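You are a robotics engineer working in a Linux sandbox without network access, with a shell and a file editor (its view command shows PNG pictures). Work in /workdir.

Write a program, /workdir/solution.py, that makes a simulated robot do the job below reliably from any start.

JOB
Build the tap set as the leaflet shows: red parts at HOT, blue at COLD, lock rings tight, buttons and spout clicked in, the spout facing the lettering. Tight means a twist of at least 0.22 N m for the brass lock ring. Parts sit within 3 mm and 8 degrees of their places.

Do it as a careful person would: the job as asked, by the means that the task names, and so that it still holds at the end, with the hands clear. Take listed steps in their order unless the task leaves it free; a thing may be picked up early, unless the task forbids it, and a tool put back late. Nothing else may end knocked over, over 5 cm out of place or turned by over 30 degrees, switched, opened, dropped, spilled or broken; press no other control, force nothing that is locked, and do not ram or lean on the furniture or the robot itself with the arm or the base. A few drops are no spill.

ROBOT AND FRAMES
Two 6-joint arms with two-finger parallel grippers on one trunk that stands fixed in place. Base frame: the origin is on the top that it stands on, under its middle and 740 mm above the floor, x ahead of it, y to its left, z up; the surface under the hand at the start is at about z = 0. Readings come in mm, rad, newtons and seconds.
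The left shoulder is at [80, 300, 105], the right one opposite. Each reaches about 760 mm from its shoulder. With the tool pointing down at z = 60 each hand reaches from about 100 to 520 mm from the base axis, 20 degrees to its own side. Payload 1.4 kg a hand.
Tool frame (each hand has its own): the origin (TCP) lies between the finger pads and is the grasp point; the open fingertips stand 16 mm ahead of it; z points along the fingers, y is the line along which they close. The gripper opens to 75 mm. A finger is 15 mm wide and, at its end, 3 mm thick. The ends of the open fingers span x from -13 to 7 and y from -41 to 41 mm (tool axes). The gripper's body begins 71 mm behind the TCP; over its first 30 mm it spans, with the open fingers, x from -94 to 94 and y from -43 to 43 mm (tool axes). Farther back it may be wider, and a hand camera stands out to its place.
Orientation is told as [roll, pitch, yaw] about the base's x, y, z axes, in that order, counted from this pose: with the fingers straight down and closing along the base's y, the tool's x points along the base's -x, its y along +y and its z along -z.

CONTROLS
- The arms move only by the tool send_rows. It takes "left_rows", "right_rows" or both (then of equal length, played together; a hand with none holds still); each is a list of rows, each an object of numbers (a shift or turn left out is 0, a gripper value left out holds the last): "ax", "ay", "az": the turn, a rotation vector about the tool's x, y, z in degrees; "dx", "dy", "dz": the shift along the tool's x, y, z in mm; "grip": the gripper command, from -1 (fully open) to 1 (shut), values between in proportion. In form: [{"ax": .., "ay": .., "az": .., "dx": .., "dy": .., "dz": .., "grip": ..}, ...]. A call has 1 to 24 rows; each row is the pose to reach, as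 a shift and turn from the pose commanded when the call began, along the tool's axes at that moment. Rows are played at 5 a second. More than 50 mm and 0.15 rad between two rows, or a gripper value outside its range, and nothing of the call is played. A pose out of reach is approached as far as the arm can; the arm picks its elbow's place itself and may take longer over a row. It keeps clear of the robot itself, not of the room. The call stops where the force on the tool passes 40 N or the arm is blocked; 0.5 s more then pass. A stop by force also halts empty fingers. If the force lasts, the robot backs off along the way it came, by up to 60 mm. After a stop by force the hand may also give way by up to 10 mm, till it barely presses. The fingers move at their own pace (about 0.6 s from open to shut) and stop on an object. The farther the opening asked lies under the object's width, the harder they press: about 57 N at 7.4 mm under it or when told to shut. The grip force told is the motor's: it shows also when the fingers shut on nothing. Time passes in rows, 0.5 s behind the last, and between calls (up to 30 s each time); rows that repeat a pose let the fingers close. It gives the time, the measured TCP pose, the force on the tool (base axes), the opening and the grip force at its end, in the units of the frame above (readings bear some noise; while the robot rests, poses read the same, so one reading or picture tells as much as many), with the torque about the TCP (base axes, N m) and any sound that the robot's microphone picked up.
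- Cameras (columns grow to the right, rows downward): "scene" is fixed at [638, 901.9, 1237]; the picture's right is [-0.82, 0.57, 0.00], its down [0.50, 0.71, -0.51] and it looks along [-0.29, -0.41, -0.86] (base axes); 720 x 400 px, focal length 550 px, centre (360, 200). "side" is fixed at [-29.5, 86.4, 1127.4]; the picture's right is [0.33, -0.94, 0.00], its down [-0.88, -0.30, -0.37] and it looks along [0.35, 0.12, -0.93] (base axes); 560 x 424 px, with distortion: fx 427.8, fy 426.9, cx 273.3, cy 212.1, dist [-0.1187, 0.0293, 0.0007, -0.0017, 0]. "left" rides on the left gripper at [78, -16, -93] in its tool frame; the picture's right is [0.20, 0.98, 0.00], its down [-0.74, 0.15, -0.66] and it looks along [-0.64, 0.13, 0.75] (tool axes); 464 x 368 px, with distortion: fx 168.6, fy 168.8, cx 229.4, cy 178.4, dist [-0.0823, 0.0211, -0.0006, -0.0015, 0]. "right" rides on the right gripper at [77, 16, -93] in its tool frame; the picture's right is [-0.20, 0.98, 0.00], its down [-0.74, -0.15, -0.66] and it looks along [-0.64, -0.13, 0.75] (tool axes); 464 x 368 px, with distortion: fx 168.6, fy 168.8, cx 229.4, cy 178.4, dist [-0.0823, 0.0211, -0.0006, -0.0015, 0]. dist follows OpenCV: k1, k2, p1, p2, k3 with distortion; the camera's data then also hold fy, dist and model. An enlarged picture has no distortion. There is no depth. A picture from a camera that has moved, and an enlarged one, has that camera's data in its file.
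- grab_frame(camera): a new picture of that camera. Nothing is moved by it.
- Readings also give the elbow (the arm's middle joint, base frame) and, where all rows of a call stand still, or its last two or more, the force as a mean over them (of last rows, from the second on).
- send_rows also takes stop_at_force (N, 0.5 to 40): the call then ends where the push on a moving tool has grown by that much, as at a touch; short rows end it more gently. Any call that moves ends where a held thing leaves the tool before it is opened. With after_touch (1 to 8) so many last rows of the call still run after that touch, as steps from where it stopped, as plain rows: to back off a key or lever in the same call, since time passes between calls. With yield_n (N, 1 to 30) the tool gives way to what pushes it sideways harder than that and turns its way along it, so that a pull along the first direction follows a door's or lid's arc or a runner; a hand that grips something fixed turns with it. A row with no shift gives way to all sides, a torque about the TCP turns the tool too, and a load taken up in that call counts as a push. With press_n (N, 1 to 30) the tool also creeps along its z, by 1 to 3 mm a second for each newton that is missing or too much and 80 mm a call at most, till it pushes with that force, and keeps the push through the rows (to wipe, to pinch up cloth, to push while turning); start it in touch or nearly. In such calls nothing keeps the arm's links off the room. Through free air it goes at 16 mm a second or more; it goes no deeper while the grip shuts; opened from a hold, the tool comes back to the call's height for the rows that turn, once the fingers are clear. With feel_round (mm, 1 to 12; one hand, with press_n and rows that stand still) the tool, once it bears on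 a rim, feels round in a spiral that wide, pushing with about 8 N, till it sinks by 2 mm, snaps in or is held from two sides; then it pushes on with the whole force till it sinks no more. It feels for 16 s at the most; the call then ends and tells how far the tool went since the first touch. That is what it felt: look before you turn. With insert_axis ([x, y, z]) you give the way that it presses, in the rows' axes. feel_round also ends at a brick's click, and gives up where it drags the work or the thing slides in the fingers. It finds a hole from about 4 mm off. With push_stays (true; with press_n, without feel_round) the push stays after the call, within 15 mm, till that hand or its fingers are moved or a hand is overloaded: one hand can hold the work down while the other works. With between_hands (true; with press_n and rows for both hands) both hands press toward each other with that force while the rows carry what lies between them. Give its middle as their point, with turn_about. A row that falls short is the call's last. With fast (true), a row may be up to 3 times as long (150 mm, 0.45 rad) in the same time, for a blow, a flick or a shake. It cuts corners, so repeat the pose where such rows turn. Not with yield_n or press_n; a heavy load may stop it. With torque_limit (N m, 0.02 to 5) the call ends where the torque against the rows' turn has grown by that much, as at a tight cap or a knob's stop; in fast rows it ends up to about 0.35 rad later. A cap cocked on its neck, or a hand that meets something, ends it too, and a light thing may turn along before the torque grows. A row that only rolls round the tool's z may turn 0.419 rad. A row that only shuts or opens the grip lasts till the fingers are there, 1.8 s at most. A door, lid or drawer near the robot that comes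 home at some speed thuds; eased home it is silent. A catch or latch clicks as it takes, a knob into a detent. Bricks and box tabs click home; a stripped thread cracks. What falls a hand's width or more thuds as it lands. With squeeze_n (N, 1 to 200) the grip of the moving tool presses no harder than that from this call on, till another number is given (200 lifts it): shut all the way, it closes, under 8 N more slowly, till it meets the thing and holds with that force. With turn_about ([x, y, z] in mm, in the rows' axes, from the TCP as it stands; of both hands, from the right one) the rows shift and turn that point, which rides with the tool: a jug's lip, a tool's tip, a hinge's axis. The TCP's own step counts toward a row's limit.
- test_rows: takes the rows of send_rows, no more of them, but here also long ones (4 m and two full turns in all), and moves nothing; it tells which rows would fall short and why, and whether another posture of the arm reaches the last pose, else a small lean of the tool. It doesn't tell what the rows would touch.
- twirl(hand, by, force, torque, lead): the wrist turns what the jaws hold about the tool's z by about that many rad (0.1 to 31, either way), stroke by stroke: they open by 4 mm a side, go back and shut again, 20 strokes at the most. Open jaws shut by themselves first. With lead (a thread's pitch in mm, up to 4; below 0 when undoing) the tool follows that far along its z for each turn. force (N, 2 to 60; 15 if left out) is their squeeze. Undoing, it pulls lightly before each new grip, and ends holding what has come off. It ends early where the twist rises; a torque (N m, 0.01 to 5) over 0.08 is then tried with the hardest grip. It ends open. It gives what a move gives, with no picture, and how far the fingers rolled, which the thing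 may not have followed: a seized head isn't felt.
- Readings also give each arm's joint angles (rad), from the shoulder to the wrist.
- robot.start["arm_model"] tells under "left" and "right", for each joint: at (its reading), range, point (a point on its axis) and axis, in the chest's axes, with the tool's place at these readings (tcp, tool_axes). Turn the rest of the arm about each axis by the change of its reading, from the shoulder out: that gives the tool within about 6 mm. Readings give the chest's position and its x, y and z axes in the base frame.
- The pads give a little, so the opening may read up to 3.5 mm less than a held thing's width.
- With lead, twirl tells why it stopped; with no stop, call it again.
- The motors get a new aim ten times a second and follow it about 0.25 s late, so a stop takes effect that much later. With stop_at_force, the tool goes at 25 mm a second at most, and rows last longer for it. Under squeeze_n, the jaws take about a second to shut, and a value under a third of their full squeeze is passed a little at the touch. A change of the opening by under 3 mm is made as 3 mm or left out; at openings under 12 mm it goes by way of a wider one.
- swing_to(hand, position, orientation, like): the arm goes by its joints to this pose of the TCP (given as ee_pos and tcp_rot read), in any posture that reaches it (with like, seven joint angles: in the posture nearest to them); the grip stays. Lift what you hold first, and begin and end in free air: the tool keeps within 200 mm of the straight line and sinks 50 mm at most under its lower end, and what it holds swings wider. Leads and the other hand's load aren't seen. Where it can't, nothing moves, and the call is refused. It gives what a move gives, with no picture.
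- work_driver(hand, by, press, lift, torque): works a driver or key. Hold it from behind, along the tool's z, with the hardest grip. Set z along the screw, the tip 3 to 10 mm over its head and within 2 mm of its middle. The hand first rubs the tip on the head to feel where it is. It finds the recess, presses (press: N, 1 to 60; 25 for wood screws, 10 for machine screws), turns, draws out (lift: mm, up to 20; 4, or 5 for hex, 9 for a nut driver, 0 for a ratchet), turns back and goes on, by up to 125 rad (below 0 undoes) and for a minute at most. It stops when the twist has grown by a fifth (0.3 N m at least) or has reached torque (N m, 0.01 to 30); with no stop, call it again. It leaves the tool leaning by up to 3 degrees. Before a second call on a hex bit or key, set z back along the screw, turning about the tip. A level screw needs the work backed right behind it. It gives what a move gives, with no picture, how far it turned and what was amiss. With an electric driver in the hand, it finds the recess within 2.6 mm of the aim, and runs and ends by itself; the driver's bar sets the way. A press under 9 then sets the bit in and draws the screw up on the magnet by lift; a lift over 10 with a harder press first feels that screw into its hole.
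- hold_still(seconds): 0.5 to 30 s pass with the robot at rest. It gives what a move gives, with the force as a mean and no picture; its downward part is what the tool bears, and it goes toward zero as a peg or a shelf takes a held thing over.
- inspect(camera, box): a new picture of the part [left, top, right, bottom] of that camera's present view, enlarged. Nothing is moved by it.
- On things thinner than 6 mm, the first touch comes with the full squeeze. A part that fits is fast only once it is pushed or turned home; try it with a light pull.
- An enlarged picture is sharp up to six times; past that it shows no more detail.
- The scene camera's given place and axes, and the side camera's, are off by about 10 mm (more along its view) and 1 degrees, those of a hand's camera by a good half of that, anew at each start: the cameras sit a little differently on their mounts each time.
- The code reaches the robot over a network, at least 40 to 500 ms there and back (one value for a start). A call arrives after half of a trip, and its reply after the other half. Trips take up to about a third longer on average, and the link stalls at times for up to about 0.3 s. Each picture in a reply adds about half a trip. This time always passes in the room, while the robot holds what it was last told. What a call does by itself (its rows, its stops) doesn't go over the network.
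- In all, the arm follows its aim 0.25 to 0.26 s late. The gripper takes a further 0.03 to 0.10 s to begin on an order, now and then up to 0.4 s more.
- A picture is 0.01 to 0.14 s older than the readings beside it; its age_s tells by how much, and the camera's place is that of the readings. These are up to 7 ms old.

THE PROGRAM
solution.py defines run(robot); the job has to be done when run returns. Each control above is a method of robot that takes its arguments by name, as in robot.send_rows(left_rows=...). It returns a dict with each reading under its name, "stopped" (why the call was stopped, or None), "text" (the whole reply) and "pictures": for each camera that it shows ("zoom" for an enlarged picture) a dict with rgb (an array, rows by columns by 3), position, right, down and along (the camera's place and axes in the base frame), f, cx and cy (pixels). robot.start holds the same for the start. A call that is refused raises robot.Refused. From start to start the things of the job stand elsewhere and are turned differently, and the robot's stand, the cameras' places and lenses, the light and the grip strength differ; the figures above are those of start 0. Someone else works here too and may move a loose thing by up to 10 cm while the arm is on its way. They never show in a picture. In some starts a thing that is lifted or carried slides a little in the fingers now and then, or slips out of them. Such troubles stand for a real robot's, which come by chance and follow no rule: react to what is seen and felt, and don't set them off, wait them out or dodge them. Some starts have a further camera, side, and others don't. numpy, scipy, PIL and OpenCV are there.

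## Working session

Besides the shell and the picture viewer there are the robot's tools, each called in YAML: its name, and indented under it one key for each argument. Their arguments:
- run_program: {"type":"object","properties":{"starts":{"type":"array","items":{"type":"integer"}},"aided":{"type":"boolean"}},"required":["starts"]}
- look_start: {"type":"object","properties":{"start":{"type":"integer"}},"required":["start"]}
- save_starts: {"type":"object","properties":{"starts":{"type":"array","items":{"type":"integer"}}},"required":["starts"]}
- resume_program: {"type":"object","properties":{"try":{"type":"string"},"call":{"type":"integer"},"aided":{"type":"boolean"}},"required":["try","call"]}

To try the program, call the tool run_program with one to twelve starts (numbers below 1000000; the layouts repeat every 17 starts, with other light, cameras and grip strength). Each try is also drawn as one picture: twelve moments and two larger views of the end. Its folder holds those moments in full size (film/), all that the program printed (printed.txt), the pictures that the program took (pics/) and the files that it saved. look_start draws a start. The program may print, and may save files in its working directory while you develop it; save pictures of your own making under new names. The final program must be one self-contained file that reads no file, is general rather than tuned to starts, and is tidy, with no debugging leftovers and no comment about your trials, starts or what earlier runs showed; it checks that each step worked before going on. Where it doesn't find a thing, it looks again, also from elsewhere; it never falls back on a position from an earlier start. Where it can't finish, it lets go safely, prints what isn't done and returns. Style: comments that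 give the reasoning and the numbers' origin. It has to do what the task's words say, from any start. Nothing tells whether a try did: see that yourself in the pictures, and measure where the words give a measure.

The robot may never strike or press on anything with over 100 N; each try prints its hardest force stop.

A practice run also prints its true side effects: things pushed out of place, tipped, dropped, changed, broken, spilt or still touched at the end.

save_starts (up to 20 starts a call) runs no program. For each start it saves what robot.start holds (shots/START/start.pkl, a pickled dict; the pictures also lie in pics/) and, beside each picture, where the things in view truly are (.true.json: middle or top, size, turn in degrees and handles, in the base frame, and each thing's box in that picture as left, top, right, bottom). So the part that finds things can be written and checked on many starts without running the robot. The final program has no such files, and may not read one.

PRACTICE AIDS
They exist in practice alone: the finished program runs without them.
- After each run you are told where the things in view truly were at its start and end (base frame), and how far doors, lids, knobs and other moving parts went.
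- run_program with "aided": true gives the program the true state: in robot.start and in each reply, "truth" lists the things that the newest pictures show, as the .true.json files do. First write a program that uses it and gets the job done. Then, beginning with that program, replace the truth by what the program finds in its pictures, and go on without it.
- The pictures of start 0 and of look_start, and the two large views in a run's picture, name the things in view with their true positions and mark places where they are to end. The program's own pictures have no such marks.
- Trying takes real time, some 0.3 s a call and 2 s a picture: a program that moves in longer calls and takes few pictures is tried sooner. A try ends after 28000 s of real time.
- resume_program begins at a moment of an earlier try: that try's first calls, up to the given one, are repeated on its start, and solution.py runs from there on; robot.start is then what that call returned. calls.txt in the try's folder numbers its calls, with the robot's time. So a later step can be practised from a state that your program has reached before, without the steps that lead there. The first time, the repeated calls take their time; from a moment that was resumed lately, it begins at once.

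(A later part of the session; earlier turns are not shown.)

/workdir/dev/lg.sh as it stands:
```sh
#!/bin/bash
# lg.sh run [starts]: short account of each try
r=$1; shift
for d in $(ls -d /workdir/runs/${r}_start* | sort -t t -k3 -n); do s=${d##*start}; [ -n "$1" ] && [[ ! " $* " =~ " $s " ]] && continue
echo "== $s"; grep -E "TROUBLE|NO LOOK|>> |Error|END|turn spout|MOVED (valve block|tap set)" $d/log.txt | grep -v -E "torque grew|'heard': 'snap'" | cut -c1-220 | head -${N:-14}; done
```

```bash
cd /workdir && cat src/a_core.py
```

```text
import collections
import contextlib
import functools
import itertools

import cv2
import numpy as np
from scipy.optimize import least_squares
from scipy.spatial.transform import Rotation

# ----------------------------------------------------------------------------------------------
# Poses: 4 x 4 matrices, in mm. Most helpers also take stacks of them.
# ----------------------------------------------------------------------------------------------

DOWN = np.diag([-1.0, 1.0, -1.0, 1.0])      # the tool at roll = pitch = yaw = 0


def shift(x=0.0, y=0.0, z=0.0):
    x, y, z = np.broadcast_arrays(x, y, z)
    T = np.tile(np.eye(4), x.shape + (1, 1))
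    T[..., 0, 3], T[..., 1, 3], T[..., 2, 3] = x, y, z
    return T


def turn(axis, degrees):
    a = np.radians(degrees)
    i, j = {'x': (1, 2), 'y': (2, 0), 'z': (0, 1)}[axis]
    T = np.tile(np.eye(4), np.shape(a) + (1, 1))
    T[..., i, i] = T[..., j, j] = np.cos(a)
    T[..., j, i], T[..., i, j] = np.sin(a), -np.sin(a)
    return T


def step(v):
    """The pose for a shift v[:3] in mm and a rotation vector v[3:] in degrees."""
    v = np.asarray(v, float)
    T = shift(v[..., 0], v[..., 1], v[..., 2])
    T[..., :3, :3] = Rotation.from_rotvec(v[..., 3:].reshape(-1, 3), degrees=True).as_matrix().reshape(v.shape[:-1] + (3, 3))
    return T


def gap(A, B):
    """The step that leads from A to B, along A's axes."""
    D = inv(A) @ B
    return np.concatenate([D[..., :3, 3], Rotation.from_matrix(D[..., :3, :3]).as_rotvec(degrees=True)], axis=-1)


def lever(B):
    """The matrix that turns a small step of a pose A into the step of the pose A @ B."""
    return np.array([gap(B, step(v) @ B) for v in 0.01 * np.eye(6)]).T / 0.01


def carry(T, points):
    return np.asarray(points, float) @ np.swapaxes(T[..., :3, :3], -1, -2) + (
        T[..., None, :3, 3] if T.ndim > 2 else T[:3, 3])


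def lowest(T, points):
    """The height of the lowest of these points in each pose."""
    return np.min(T[..., 2, :3] @ points.T, axis=-1) + T[..., 2, 3]


def unit(v):
    return v / (norm(v, axis=-1, keepdims=True) + 1e-12)


def heading(v):
    return np.degrees(np.arctan2(v[..., 1], v[..., 0]))


def wrap(degrees, period=360.0):
    return (degrees + period / 2) % period - period / 2


def angle(a, b):
    return np.degrees(np.arccos(np.clip(np.sum(unit(a) * unit(b), axis=-1), -1, 1)))


def off_line(points, a, b):
    """How far points are from the line between a and b."""
    shares = np.sum((points - a) * (b - a), axis=-1, keepdims=True) / np.sum((b - a) ** 2, axis=-1, keepdims=True)
    return norm(points - a - np.clip(shares, 0, 1) * (b - a), axis=-1)


def line(A, B, stride=25.0, twist=6.0):
    """Poses on the straight way from A (left out) to B, at most stride mm or twist degrees apart."""
    d = gap(A, B)
    n = int(max(1, np.ceil(norm(d[:3]) / stride), np.ceil(norm(d[3:]) / twist)))
    return np.array([A @ step(d * k / n) for k in range(1, n + 1)])


def tool_at(point, facing, lean=0.0):
    """The tool with its fingers leaning from straight down toward the heading 'facing'."""
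    point = np.asarray(point, float)
    return shift(*np.moveaxis(point, -1, 0)) @ turn('z', facing) @ turn('y', -np.asarray(lean)) @ DOWN


inv = np.linalg.inv
norm = np.linalg.norm
UP = np.array([0.0, 0.0, 1.0])


class Trouble(Exception):
    """A step did not work; the text says what was seen or felt."""


class Stopped(Trouble):
    """The robot ended a move early."""


MISHAPS = Trouble, ValueError, IndexError      # the latter come up where a picture or a plan offers nothing to choose from


# ----------------------------------------------------------------------------------------------
# Pictures
# ----------------------------------------------------------------------------------------------

def camera_pose(picture):
    T = shift(*picture['position'])
    T[:3, :3] = Rotation.from_matrix(np.c_[picture['right'], picture['down'], picture['along']]).as_matrix()
    return T


class View:
    """A picture. That of a hand's camera keeps the arm's reading, so its place follows the calibration."""

    def __init__(self, picture, arm=None):
        self.rgb = picture['rgb']
        self.size = np.array(self.rgb.shape[1::-1])
        self.focal = np.array([picture['f'], picture.get('fy', picture['f'])])
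        self.centre = np.array([picture['cx'], picture['cy']])
        self.dist = np.array(picture.get('dist', np.zeros(5)), float)
        self.arm, self.pose = arm, camera_pose(picture)
        if arm:
            self.read = self.pose @ inv(arm.told_mount)
            self.opening = arm.opening
            self.update()

    def update(self):
        self.hand = self.arm.true_pose(self.read)
        self.pose = self.hand @ self.arm.mount

    @property
    def eye(self):
        return self.pose[:3, 3]

    def project(self, points):
        """Pixels of points in the base frame; far outside the picture for those out of view."""
        X = (points - self.eye) @ self.pose[:3, :3]
        xy = X[..., :2] / np.maximum(X[..., 2:], 1e-3)
        r2 = np.sum(xy * xy, axis=-1, keepdims=True)
        xy = np.where(r2 < 6.0, xy, 50.0)       # the lens formula folds back beyond the field of view
        if self.dist.any():
            k1, k2, p1, p2, k3 = self.dist
            r2, x, y = np.minimum(r2, 6.0), xy[..., :1], xy[..., 1:]
            xy = xy * (1 + r2 * (k1 + r2 * (k2 + r2 * k3))) + np.concatenate(
                [2 * p1 * x * y + p2 * (r2 + 2 * x * x), p1 * (r2 + 2 * y * y) + 2 * p2 * x * y], axis=-1)
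        return xy * self.focal + self.centre

    def inside(self, pixels, border=3):
        return np.all((pixels >= border) & (pixels <= self.size - 1 - border), axis=-1)

    def rays(self, pixels):
        pixels = np.asarray(pixels, float)
        xy = ((pixels - self.centre) / self.focal).reshape(-1, 1, 2)
        if self.dist.any():
            xy = cv2.undistortPointsIter(xy, np.eye(3), self.dist, None, None, (cv2.TERM_CRITERIA_COUNT, 20, 0))
        d = np.c_[xy.reshape(-1, 2), np.ones(len(xy))] @ self.pose[:3, :3].T
        return unit(d).reshape(pixels.shape[:-1] + (3,))

    def on_ray(self, rays, z):
        return self.eye + rays * ((z - self.eye[2]) / np.minimum(rays[..., 2], -1e-3))[..., None]

    def at_height(self, pixels, z):
        return self.on_ray(self.rays(pixels), z)

    def own(self):
        """The hand's own parts in this view, as (shape, pose)."""
        return hand_parts(self.hand, self.opening)

    def scale(self, point):
        """Pixels a millimetre at this point."""
        return self.focal[0] / max((point - self.eye) @ self.pose[:3, 2], 10.0)


# ----------------------------------------------------------------------------------------------
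# The arms
# ----------------------------------------------------------------------------------------------

# Measured on the arms: how far each joint trails its aim (degrees, at a reach of 200 mm), and its stiffness (N m a degree).
FRICTION = np.array([0.2, 0.33, 0.25, 0.28, 0.25, 0.25])
STIFFNESS = np.radians([80, 80, 80, 10, 10, 10])
# Fitted, within 5 mm, to where test_rows says that the left hand would meet the robot's body: balls (x, y, z, radius)
# for the gripper and for a finger, which stay 40 mm from the upper arm's axis, from a rod along the foot's plate
# and, less exactly, from one along the camera pole, which stands between the arms and leans back.
GRIPPER_BALLS = np.array([(91, -23, -129, 19), (73, -17, -111, 25), (-76, 0, -96, 55), (-7, 36, -83, 19), (-13, -13, -82, 36)])
FINGER_BALLS = np.array([(1, 1, 3, 15), (0, 10, -38, 19), (-1, 19, -66, 18), (-52, -5, -61, 41)])
PLATE_ROD = np.array([(0, -67, 37), (0, 67, 37)])
POLE_ROD = np.array([(10, 0, 25), (-200, 0, 560)])


def as_row(values):
    return dict(zip(('dx', 'dy', 'dz', 'ax', 'ay', 'az'), map(float, values)))


class Link:
    """The robot, with the newest of all its readings and all sounds that it has heard."""

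    def __init__(self, robot):
        self.robot, self.readings, self.sounds = robot, dict(robot.start), ''

    def call(self, control, **arguments):
        try:
            reply = getattr(self.robot, control)(**arguments)
        except self.robot.Refused as refusal:
            raise Trouble('%s is refused: %s' % (control, refusal))
        self.readings.update(reply)
        self.sounds += ' %s' % reply['heard'] if reply.get('heard') else ''
        return reply

    @property
    def clicked(self):
        """Whether a catch has snapped in and has not popped out since."""
        return self.sounds.rfind('snap') > self.sounds.rfind('pop')


class Arm:
    """Kinematics, calibration and moves of one arm. Poses are true ones unless they are called 'read'.

    Joint angles, in degrees, are: heading, shoulder, elbow, wrist pitch, wrist swing, wrist roll.
    """

    def __init__(self, link, name):
        self.link, self.name = link, name
        start = link.robot.start
        model = start['arm_model'][name]
        used = [i for i, (low, high) in enumerate(model['range']) if high > low]
        points = np.array(model['point'])[used] + start['chest position']
        axes = unit(np.array(model['axis'])[used])
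        tool = shift(*(np.array(model['tcp']) + start['chest position']))
        tool[:3, :3] = Rotation.from_matrix(np.array(model['tool_axes']).T).as_matrix()
        # The last two axes meet in the wrist's centre, so the joints can be solved in closed form.
        wrist = points[4] + axes[4] * ((points[5] - points[4]) @ axes[4])
        self.base = np.r_[points[0][:2], points[1][2]]
        self.shoulder = norm(points[1] - self.base)
        self.links = [norm(points[2] - points[1]), norm(points[3] - points[2]), norm(wrist - points[3])]
        self.wrist = carry(inv(tool), wrist)
        at = self.joints(tool)
        sense = np.sign(np.sum(self.chain(at)[2] * axes, axis=1))
        room = np.degrees(np.array(model['range'])[used] - np.array(model['at'])[used, None])
        self.limits = np.sort(at[:, None] + sense[:, None] * room, axis=1)
        self.side = np.sign(self.base[1])
        self.first, self.command, self.sag = self.read, self.read, np.zeros(6)
        self.load = self.held = None      # the thing in the fingers, and its pose in the tool's frame
        self.neighbour = self.skeleton(self.read) * [1, -1, 1]      # the other arm's, as it waits
        self.told_mount = inv(self.read) @ camera_pose(start['pictures'][name])
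        self.set_errors(np.zeros(21))

    # -- kinematics

    def chain(self, q):
        """The tool's pose, and a point on each joint's axis and that axis."""
        q = np.moveaxis(np.asarray(q, float), -1, 0)
        frames = [shift(*self.base) @ turn('z', q[0])]
        frames.append(frames[-1] @ shift(x=self.shoulder) @ turn('y', q[1]))
        frames.append(frames[-1] @ shift(z=self.links[0]) @ turn('y', q[2]))
        frames.append(frames[-1] @ shift(z=self.links[1]) @ turn('y', q[3]))
        frames.append(frames[-1] @ shift(z=self.links[2]) @ turn('x', q[4]))
        frames.append(frames[-1] @ turn('z', q[5]))
        points = np.stack([f[..., :3, 3] for f in frames], axis=-2)
        axes = np.stack([f[..., :3, k] for f, k in zip(frames, (2, 1, 1, 1, 0, 2))], axis=-2)
        return frames[-1] @ shift(*-self.wrist), points, axes

    def joints(self, T):
        """The joint angles for a pose, elbow up; beyond the arm's length, those of the arm stretched toward it."""
        centre = T[..., :3, :3] @ self.wrist + T[..., :3, 3] - self.base
        first = heading(centre)
        R = turn('z', -first) @ T
        pitch = np.arctan2(R[..., 0, 2], R[..., 2, 2]) % (2 * np.pi)
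        swing = -np.arcsin(np.clip(R[..., 1, 2], -1, 1))
        roll = np.arctan2(R[..., 1, 0], R[..., 1, 1])
        upper, fore, hand = self.links
        out = norm(centre[..., :2], axis=-1) - self.shoulder - hand * np.sin(pitch)
        high = centre[..., 2] - hand * np.cos(pitch)
        elbow = np.arccos(np.clip((out ** 2 + high ** 2 - upper ** 2 - fore ** 2) / (2 * upper * fore), -1, 1))
        shoulder = np.arctan2(out, high) - np.arctan2(fore * np.sin(elbow), upper + fore * np.cos(elbow))
        rest = np.degrees([shoulder, elbow, pitch - shoulder - elbow, swing, roll])
        return np.stack([first, *rest], axis=-1)

    def skeleton(self, T):
        """The foot's lower end, the shoulder, the elbow, the wrist's two joints and the TCP."""
        points = self.chain(self.joints(T))[1]
        points[..., 0, 2], points[..., 5, :] = 0, T[..., :3, 3]
        return points

    def room(self, T, opening=40.0):
        """Degrees that the motor nearest to its end has left in this true pose. An elbow bent by under 24
        degrees counts as at its end, since the arm then swings instead of coming to rest. Also counted, in
        like measure, is the room before the robot refuses to come nearer to itself."""
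        q = self.motors(T)
        ends = np.minimum(q - self.limits[:, 0], self.limits[:, 1] - q).min(axis=-1)
        return np.min([ends, 0.7 * (q[..., 2] - 24), 0.6 * (self.spare(q, opening) + 2), 0.25 * (self.apart(T) - 85)], axis=0)

    def spare(self, q, opening):
        """How much nearer the robot would let the hand come to its body."""
        tool, joints, _ = self.chain(q)
        finger = FINGER_BALLS + [0, opening / 2, 0, 0]
        balls = np.vstack([GRIPPER_BALLS * [1, self.side, 1, 1], finger, finger * [1, -1, 1, 1]])
        upper_arms = [(joints[..., 1:2, :], joints[..., 2:3, :]), self.neighbour[1:3]]
        rods = upper_arms + [PLATE_ROD + self.base * [1, 1, 0], PLATE_ROD + self.neighbour[0], POLE_ROD]
        points = carry(tool, balls[:, :3])
        return np.min([off_line(points, *rod) - balls[:, 3] for rod in rods], axis=(0, -1)) - 40

    def apart(self, T):
        """How far the hand stays from the axes of the other arm's forearm and hand. As test_rows tells, the robot
        wants 90 to 130 mm."""
        points = carry(T, [(-60, 0, -90), (78, 0, -93), (0, 0, -40), self.wrist])
        return np.min([off_line(points, a, b) + [0, 0, 20, -25] for a, b in zip(self.neighbour[2:-1], self.neighbour[3:])], axis=(0, -1))

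    def friction(self, q):
        """The shoulder's friction grows with the weight's lever; that of the other joints hardly changes."""
        reach = norm(self.chain(q)[0][:2, 3] - self.base[:2])
        return FRICTION * [1, max(reach / 200, 1), 1, 1, 1, 1]

    # -- calibration

    def set_errors(self, errors):
        """Six of the camera's mount, the six motors' zeros, the give of four joints, five of the arm's foot."""
        self.errors = errors
        self.mount = self.told_mount @ step(errors[:6])
        self.foot = shift(*self.base[:2]) @ step(np.r_[errors[16:], 0]) @ shift(*-self.base[:2])

    def joint_errors(self, q):
        # A joint gives in proportion to the weight's lever about it. The masses (kg) of upper arm,
        # forearm, wrist and gripper are rough: their scale goes into the fitted give (degrees a N m).
        tool, points, axes = self.chain(q)
        masses = ((1.2, (points[..., 1, :] + points[..., 2, :]) / 2, 2), (1.0, (points[..., 2, :] + points[..., 3, :]) / 2, 3),
                  (0.4, points[..., 4, :], 4), (0.9, points[..., 5, :] + 70 * tool[..., :3, 2], 6))
        torque = np.zeros(np.shape(q))
        for kg, centre, carried_by in masses:
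            lever = np.cross(centre[..., None, :] - points, -UP)
            torque += kg * 9.81e-3 * np.sum(lever * axes, axis=-1) * (np.arange(6) < carried_by)
        return self.errors[6:12] + np.r_[0, self.errors[12:16], 0] * torque

    def true_pose(self, read):
        q = self.joints(read)
        return self.foot @ self.chain(q + self.joint_errors(q))[0]

    def motors(self, true):
        """The angles that the motors read in this true pose."""
        q = self.joints(inv(self.foot) @ true)
        return q - self.joint_errors(q - self.joint_errors(q))

    # -- readings

    @property
    def read(self):
        readings = self.link.readings
        T = shift(*readings[self.name + '_ee_pos'])
        T[:3, :3] = Rotation.from_euler('xyz', readings[self.name + '_tcp_rot']).as_matrix()
        return T @ DOWN

    @property
    def pose(self):
        return self.true_pose(self.read)

    @property
    def opening(self):
        return self.link.readings[self.name + '_opening']

    def lens(self, pose=None):
        """A view for working out pixels only: that of the camera with the hand in this pose."""
        view = View(self.link.robot.start['pictures'][self.name])
        view.pose = (self.pose if pose is None else pose) @ self.mount
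        return view

    def look(self):
        return View(self.link.call('grab_frame', camera=self.name)['pictures'][self.name], self)

    def zoom(self, box):
        reply = self.link.call('inspect', camera=self.name, box=[int(round(v)) for v in np.clip(box, 0, np.tile(self.lens().size, 2))])
        return View(reply['pictures']['zoom'], self)

    # -- moves

    def play(self, goals, rest=0, **options):
        """Command these read poses, in as many rows as they need, and rest some rows at the last."""
        reads = [self.command]
        for T in goals:
            reads.extend(line(reads[-1], T, 45.0, 8.2))      # a row may be 50 mm and 8.6 degrees long
        reads += reads[-1:] * rest
        part, later = reads[1:25], reads[25:]
        reply = self.link.call('send_rows', **{self.name + '_rows': [as_row(gap(self.command, T)) for T in part]}, **options)
        self.command = part[-1]
        if reply['stopped']:
            self.anchor()
            raise Stopped('the %s arm stopped: %s' % (self.name, reply['stopped']))
        if any('out of reach' in key for key in reply):      # by a little, or only on the way, this does no harm
            self.anchor()
            if norm(gap(self.read, part[-1])[:3]) > (60 if later else 12):
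                raise Stopped('the %s arm cannot get there' % self.name)
        if later:
            self.play(later, **options)

    def allows(self, poses):
        """Whether the robot would let the hand go through these true poses: it knows its own body best."""
        reads = self.chain(self.motors(np.asarray(poses)))[0][::-((len(poses) - 1) // 24 + 1)][::-1]
        with contextlib.suppress(Trouble):
            return 'fall short' not in self.link.call('test_rows', **{self.name + '_rows': [as_row(gap(self.command, T)) for T in reads]})['text']
        return False

    def inward(self, pose):
        """The pose 3 mm nearer to the nearest part of the robot's body. That is the one to ask the robot about,
        since it does not tell of the last 3 mm that it leaves out."""
        ways = (np.array([self.base, self.neighbour[0], POLE_ROD[0]]) - pose[:3, 3]) * [1, 1, 0]
        return shift(*3 * unit(min(ways, key=norm))) @ pose

    def aim(self, angles, **options):
        limited = np.clip(angles, *(self.limits + [0.5, -0.5]).T)
        self.play(self.chain(limited)[0], **options)

    def follow(self, poses, rest=2):
        """Go through true poses, then let the soft joints come to rest for some rows."""
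        self.aim(self.motors(np.asarray(poses)) + self.sag, rest=rest)

    def settle(self, goal, within=0.8, tries=3):
        """Come to rest close to a true pose, in free air. A sway that dies away leaves each joint in
        the middle of its friction; what is left then is the arm's sag, which later aims allow for."""
        q = self.motors(goal)
        sways = np.multiply.outer([1, -0.85, 0.7, -0.55, 0.4, -0.25, 0, 0], 2.2 * self.friction(q))
        for _ in range(tries):
            self.aim(q + self.sag + sways)
            self.sag = np.clip(self.sag + 0.6 * (q - self.joints(self.read)), -1.5, 1.5)
            if norm(gap(self.pose, goal)[:3]) < within:
                break

    def glide(self, poses, push=0.0, point=None, **options):
        """Follow true poses closely: each joint is aimed ahead by its friction. With a push (N, straight
        down through the point) each is also aimed as far beyond as that force will bend it back."""
        q = self.motors(np.asarray(poses))
        ahead = self.friction(q[-1]) * np.tanh(np.diff(q, axis=0, prepend=[self.joints(self.read)]) / 0.15)
        tool, points, axes = self.chain(q[-1])
        at = tool[:3, 3] if point is None else carry(inv(self.foot), point)
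        bend = np.sum(np.cross(at - points, -UP) * axes, axis=-1) / 1000 / STIFFNESS
        aims = q + self.sag + ahead + np.multiply.outer(np.broadcast_to(push, len(q)), bend)
        return self.aim([*aims, aims[-1]], **options)

    def reach(self, goal, within=0.9):
        """Go straight to a true pose near things, where there is no room to sway."""
        self.glide(line(self.pose, goal, 8.0, 4.0))
        for _ in range(4):
            if not within < norm(gap(self.pose, goal)[:3]) < 10:      # farther off, something is in the way
                break
            self.sag = np.clip(self.sag + 0.3 * (self.motors(goal) - self.joints(self.read)), -1.5, 1.5)
            self.glide([goal])

    def anchor(self):
        """Make the commanded pose known again after a stop, by commanding the pose that is read."""
        readings, read = self.link.readings, self.read
        with contextlib.suppress(Trouble):
            self.link.call('swing_to', hand=self.name, position=readings[self.name + '_ee_pos'],
                           orientation=readings[self.name + '_tcp_rot'], like=readings[self.name + '_joint angles'])
        self.command = read

    def joint_way(self, A, B, stride=35.0):
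        """Poses from A to B with all joints turning evenly, which stays within their ranges."""
        a, b = self.joints(A), self.joints(B)
        coarse = self.chain(np.linspace(a, b, 6))[0]
        length = sum(max(norm(d[:3]) / stride, norm(d[3:]) / 7.0) for d in map(gap, coarse[:-1], coarse[1:]))
        return self.chain(np.linspace(a, b, int(length) + 2)[1:])[0]

    def set_grip(self, opening, **options):
        row = {'grip': float(np.clip(1 - 2 * opening / 75.0, -1, 1))}
        return self.link.call('send_rows', **{self.name + '_rows': [row, row]}, **options)

    def around(self, facing, reach, z, lean, roll=0.0):
        """A pose given from this arm's base; headings count toward the arm's own side."""
        a = np.radians(facing * self.side)
        point = np.stack([self.base[0] + reach * np.cos(a), self.base[1] + reach * np.sin(a), z + 0 * a], axis=-1)
        return tool_at(point, facing * self.side, lean) @ turn('z', roll)

    def bones(self, poses):
        """Points on the axes of the forearm and of the upper arm's far half, with the hand in these poses."""
        shares = np.array([0.5, 0.75, 1, 1.2, 1.4, 1.6, 1.8, 2])
        return np.maximum(1 - np.abs(shares[:, None] - np.arange(3)), 0) @ self.chain(self.joints(poses))[1][..., 1:4, :]

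    def limbs(self, pose):
        """The upper arm and the forearm with the hand in this pose, as (shape, pose)."""
        _, points, axes = self.chain(self.joints(pose))
        ways = unit(points[2:4] - points[1:3])
        frames = shift(*points[1:3].T)
        frames[:, :3, :3] = np.stack([np.cross(axes[1:3], ways), axes[1:3], ways], axis=-1)
        return [(LIMB, frame) for frame in frames]
```

```bash
cd /workdir && N=40 dev/lg.sh 052 49 66
```

```text
== 49
 546 MOVED valve block [199.  33.  13.] -> [ 65. 161.  13.] yaw -92.0 -81.0 tilt 0 since 541
 546 TROUBLE the lock ring is not where it was
 551 MOVED valve block [ 65. 161.  13.] -> [ 63. 161.  13.] yaw -81.0 -82.0 tilt 0 since 550
 952 TROUBLE the fingers shut to 0 mm on the lock ring
1320 TROUBLE the fingers met something on their way
1783 MOVED valve block [ 63. 161.  13.] -> [ 45. 149.  13.] yaw -82.0 -82.0 tilt 0 since 1781
1783 TROUBLE the fingers met something on their way
2153 MOVED valve block [ 44. 148.  13.] -> [ 50. 138.  15.] yaw -82.0 -87.0 tilt 4 since 2148
2155 MOVED valve block [ 50. 138.  15.] -> [ 50. 139.  13.] yaw -87.0 -87.0 tilt 0 since 2153
2484 MOVED valve block [ 49. 139.  13.] -> [179.  60.  37.] yaw -87.0 -58.0 tilt 71 since 2478
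2821 TROUBLE the fingers shut to 0 mm on the cross handle
4297 TROUBLE no loose spout is found
4997 TROUBLE no loose spout is found
5662 TROUBLE no loose spout is found
6298 TROUBLE no loose spout is found
6944 TROUBLE no loose spout is found
7637 TROUBLE no loose spout is found
8255 TROUBLE no loose spout is found
8836 TROUBLE no loose spout is found
END 4798.887064582
== 66
1118 >> send_rows {'the right forearm leant on something, up to 5 N': ''}
1120 TROUBLE the fingers shut to 0 mm on the cross handle
1143 >> send_rows {'the right forearm leant on something, up to 5 N': ''}
1147 MOVED tap set leaflet [ 520. -198.  133.] -> [ 525. -198.  133.] yaw -95.0 -95.0 tilt 0 since 1146
1147 >> send_rows {'the right forearm leant on something, up to 7 N': ''}
1152 MOVED tap set leaflet [ 525. -198.  133.] -> [ 535. -206.  133.] yaw -95.0 -94.0 tilt 0 since 1147
1174 MOVED tap set leaflet [ 536. -206.  133.] -> [ 538. -206.  133.] yaw -93.0 -93.0 tilt 0 since 1170
1178 MOVED tap set leaflet [ 538. -206.  133.] -> [ 541. -206.  133.] yaw -93.0 -93.0 tilt 0 since 1176
1185 MOVED tap set leaflet [ 541. -206.  133.] -> [ 548. -201.  133.] yaw -93.0 -92.0 tilt 0 since 1180
1194 TROUBLE neither hand can take the cross handle where it lies
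1210 TROUBLE neither hand can take the cross handle where it lies
1271 TROUBLE neither hand can take the cross handle where it lies
1547 TROUBLE neither hand can take the cross handle where it lies
1632 TROUBLE neither hand can take the cross handle where it lies
1894 TROUBLE no loose cross handle is found
1922 TROUBLE neither hand can take the cross handle where it lies
2051 TROUBLE neither hand can take the cross handle where it lies
2073 TROUBLE neither hand can take the cross handle where it lies
2330 TROUBLE no loose cross handle is found
2506 TROUBLE neither hand can take the cross handle where it lies
END 518.783343179
```

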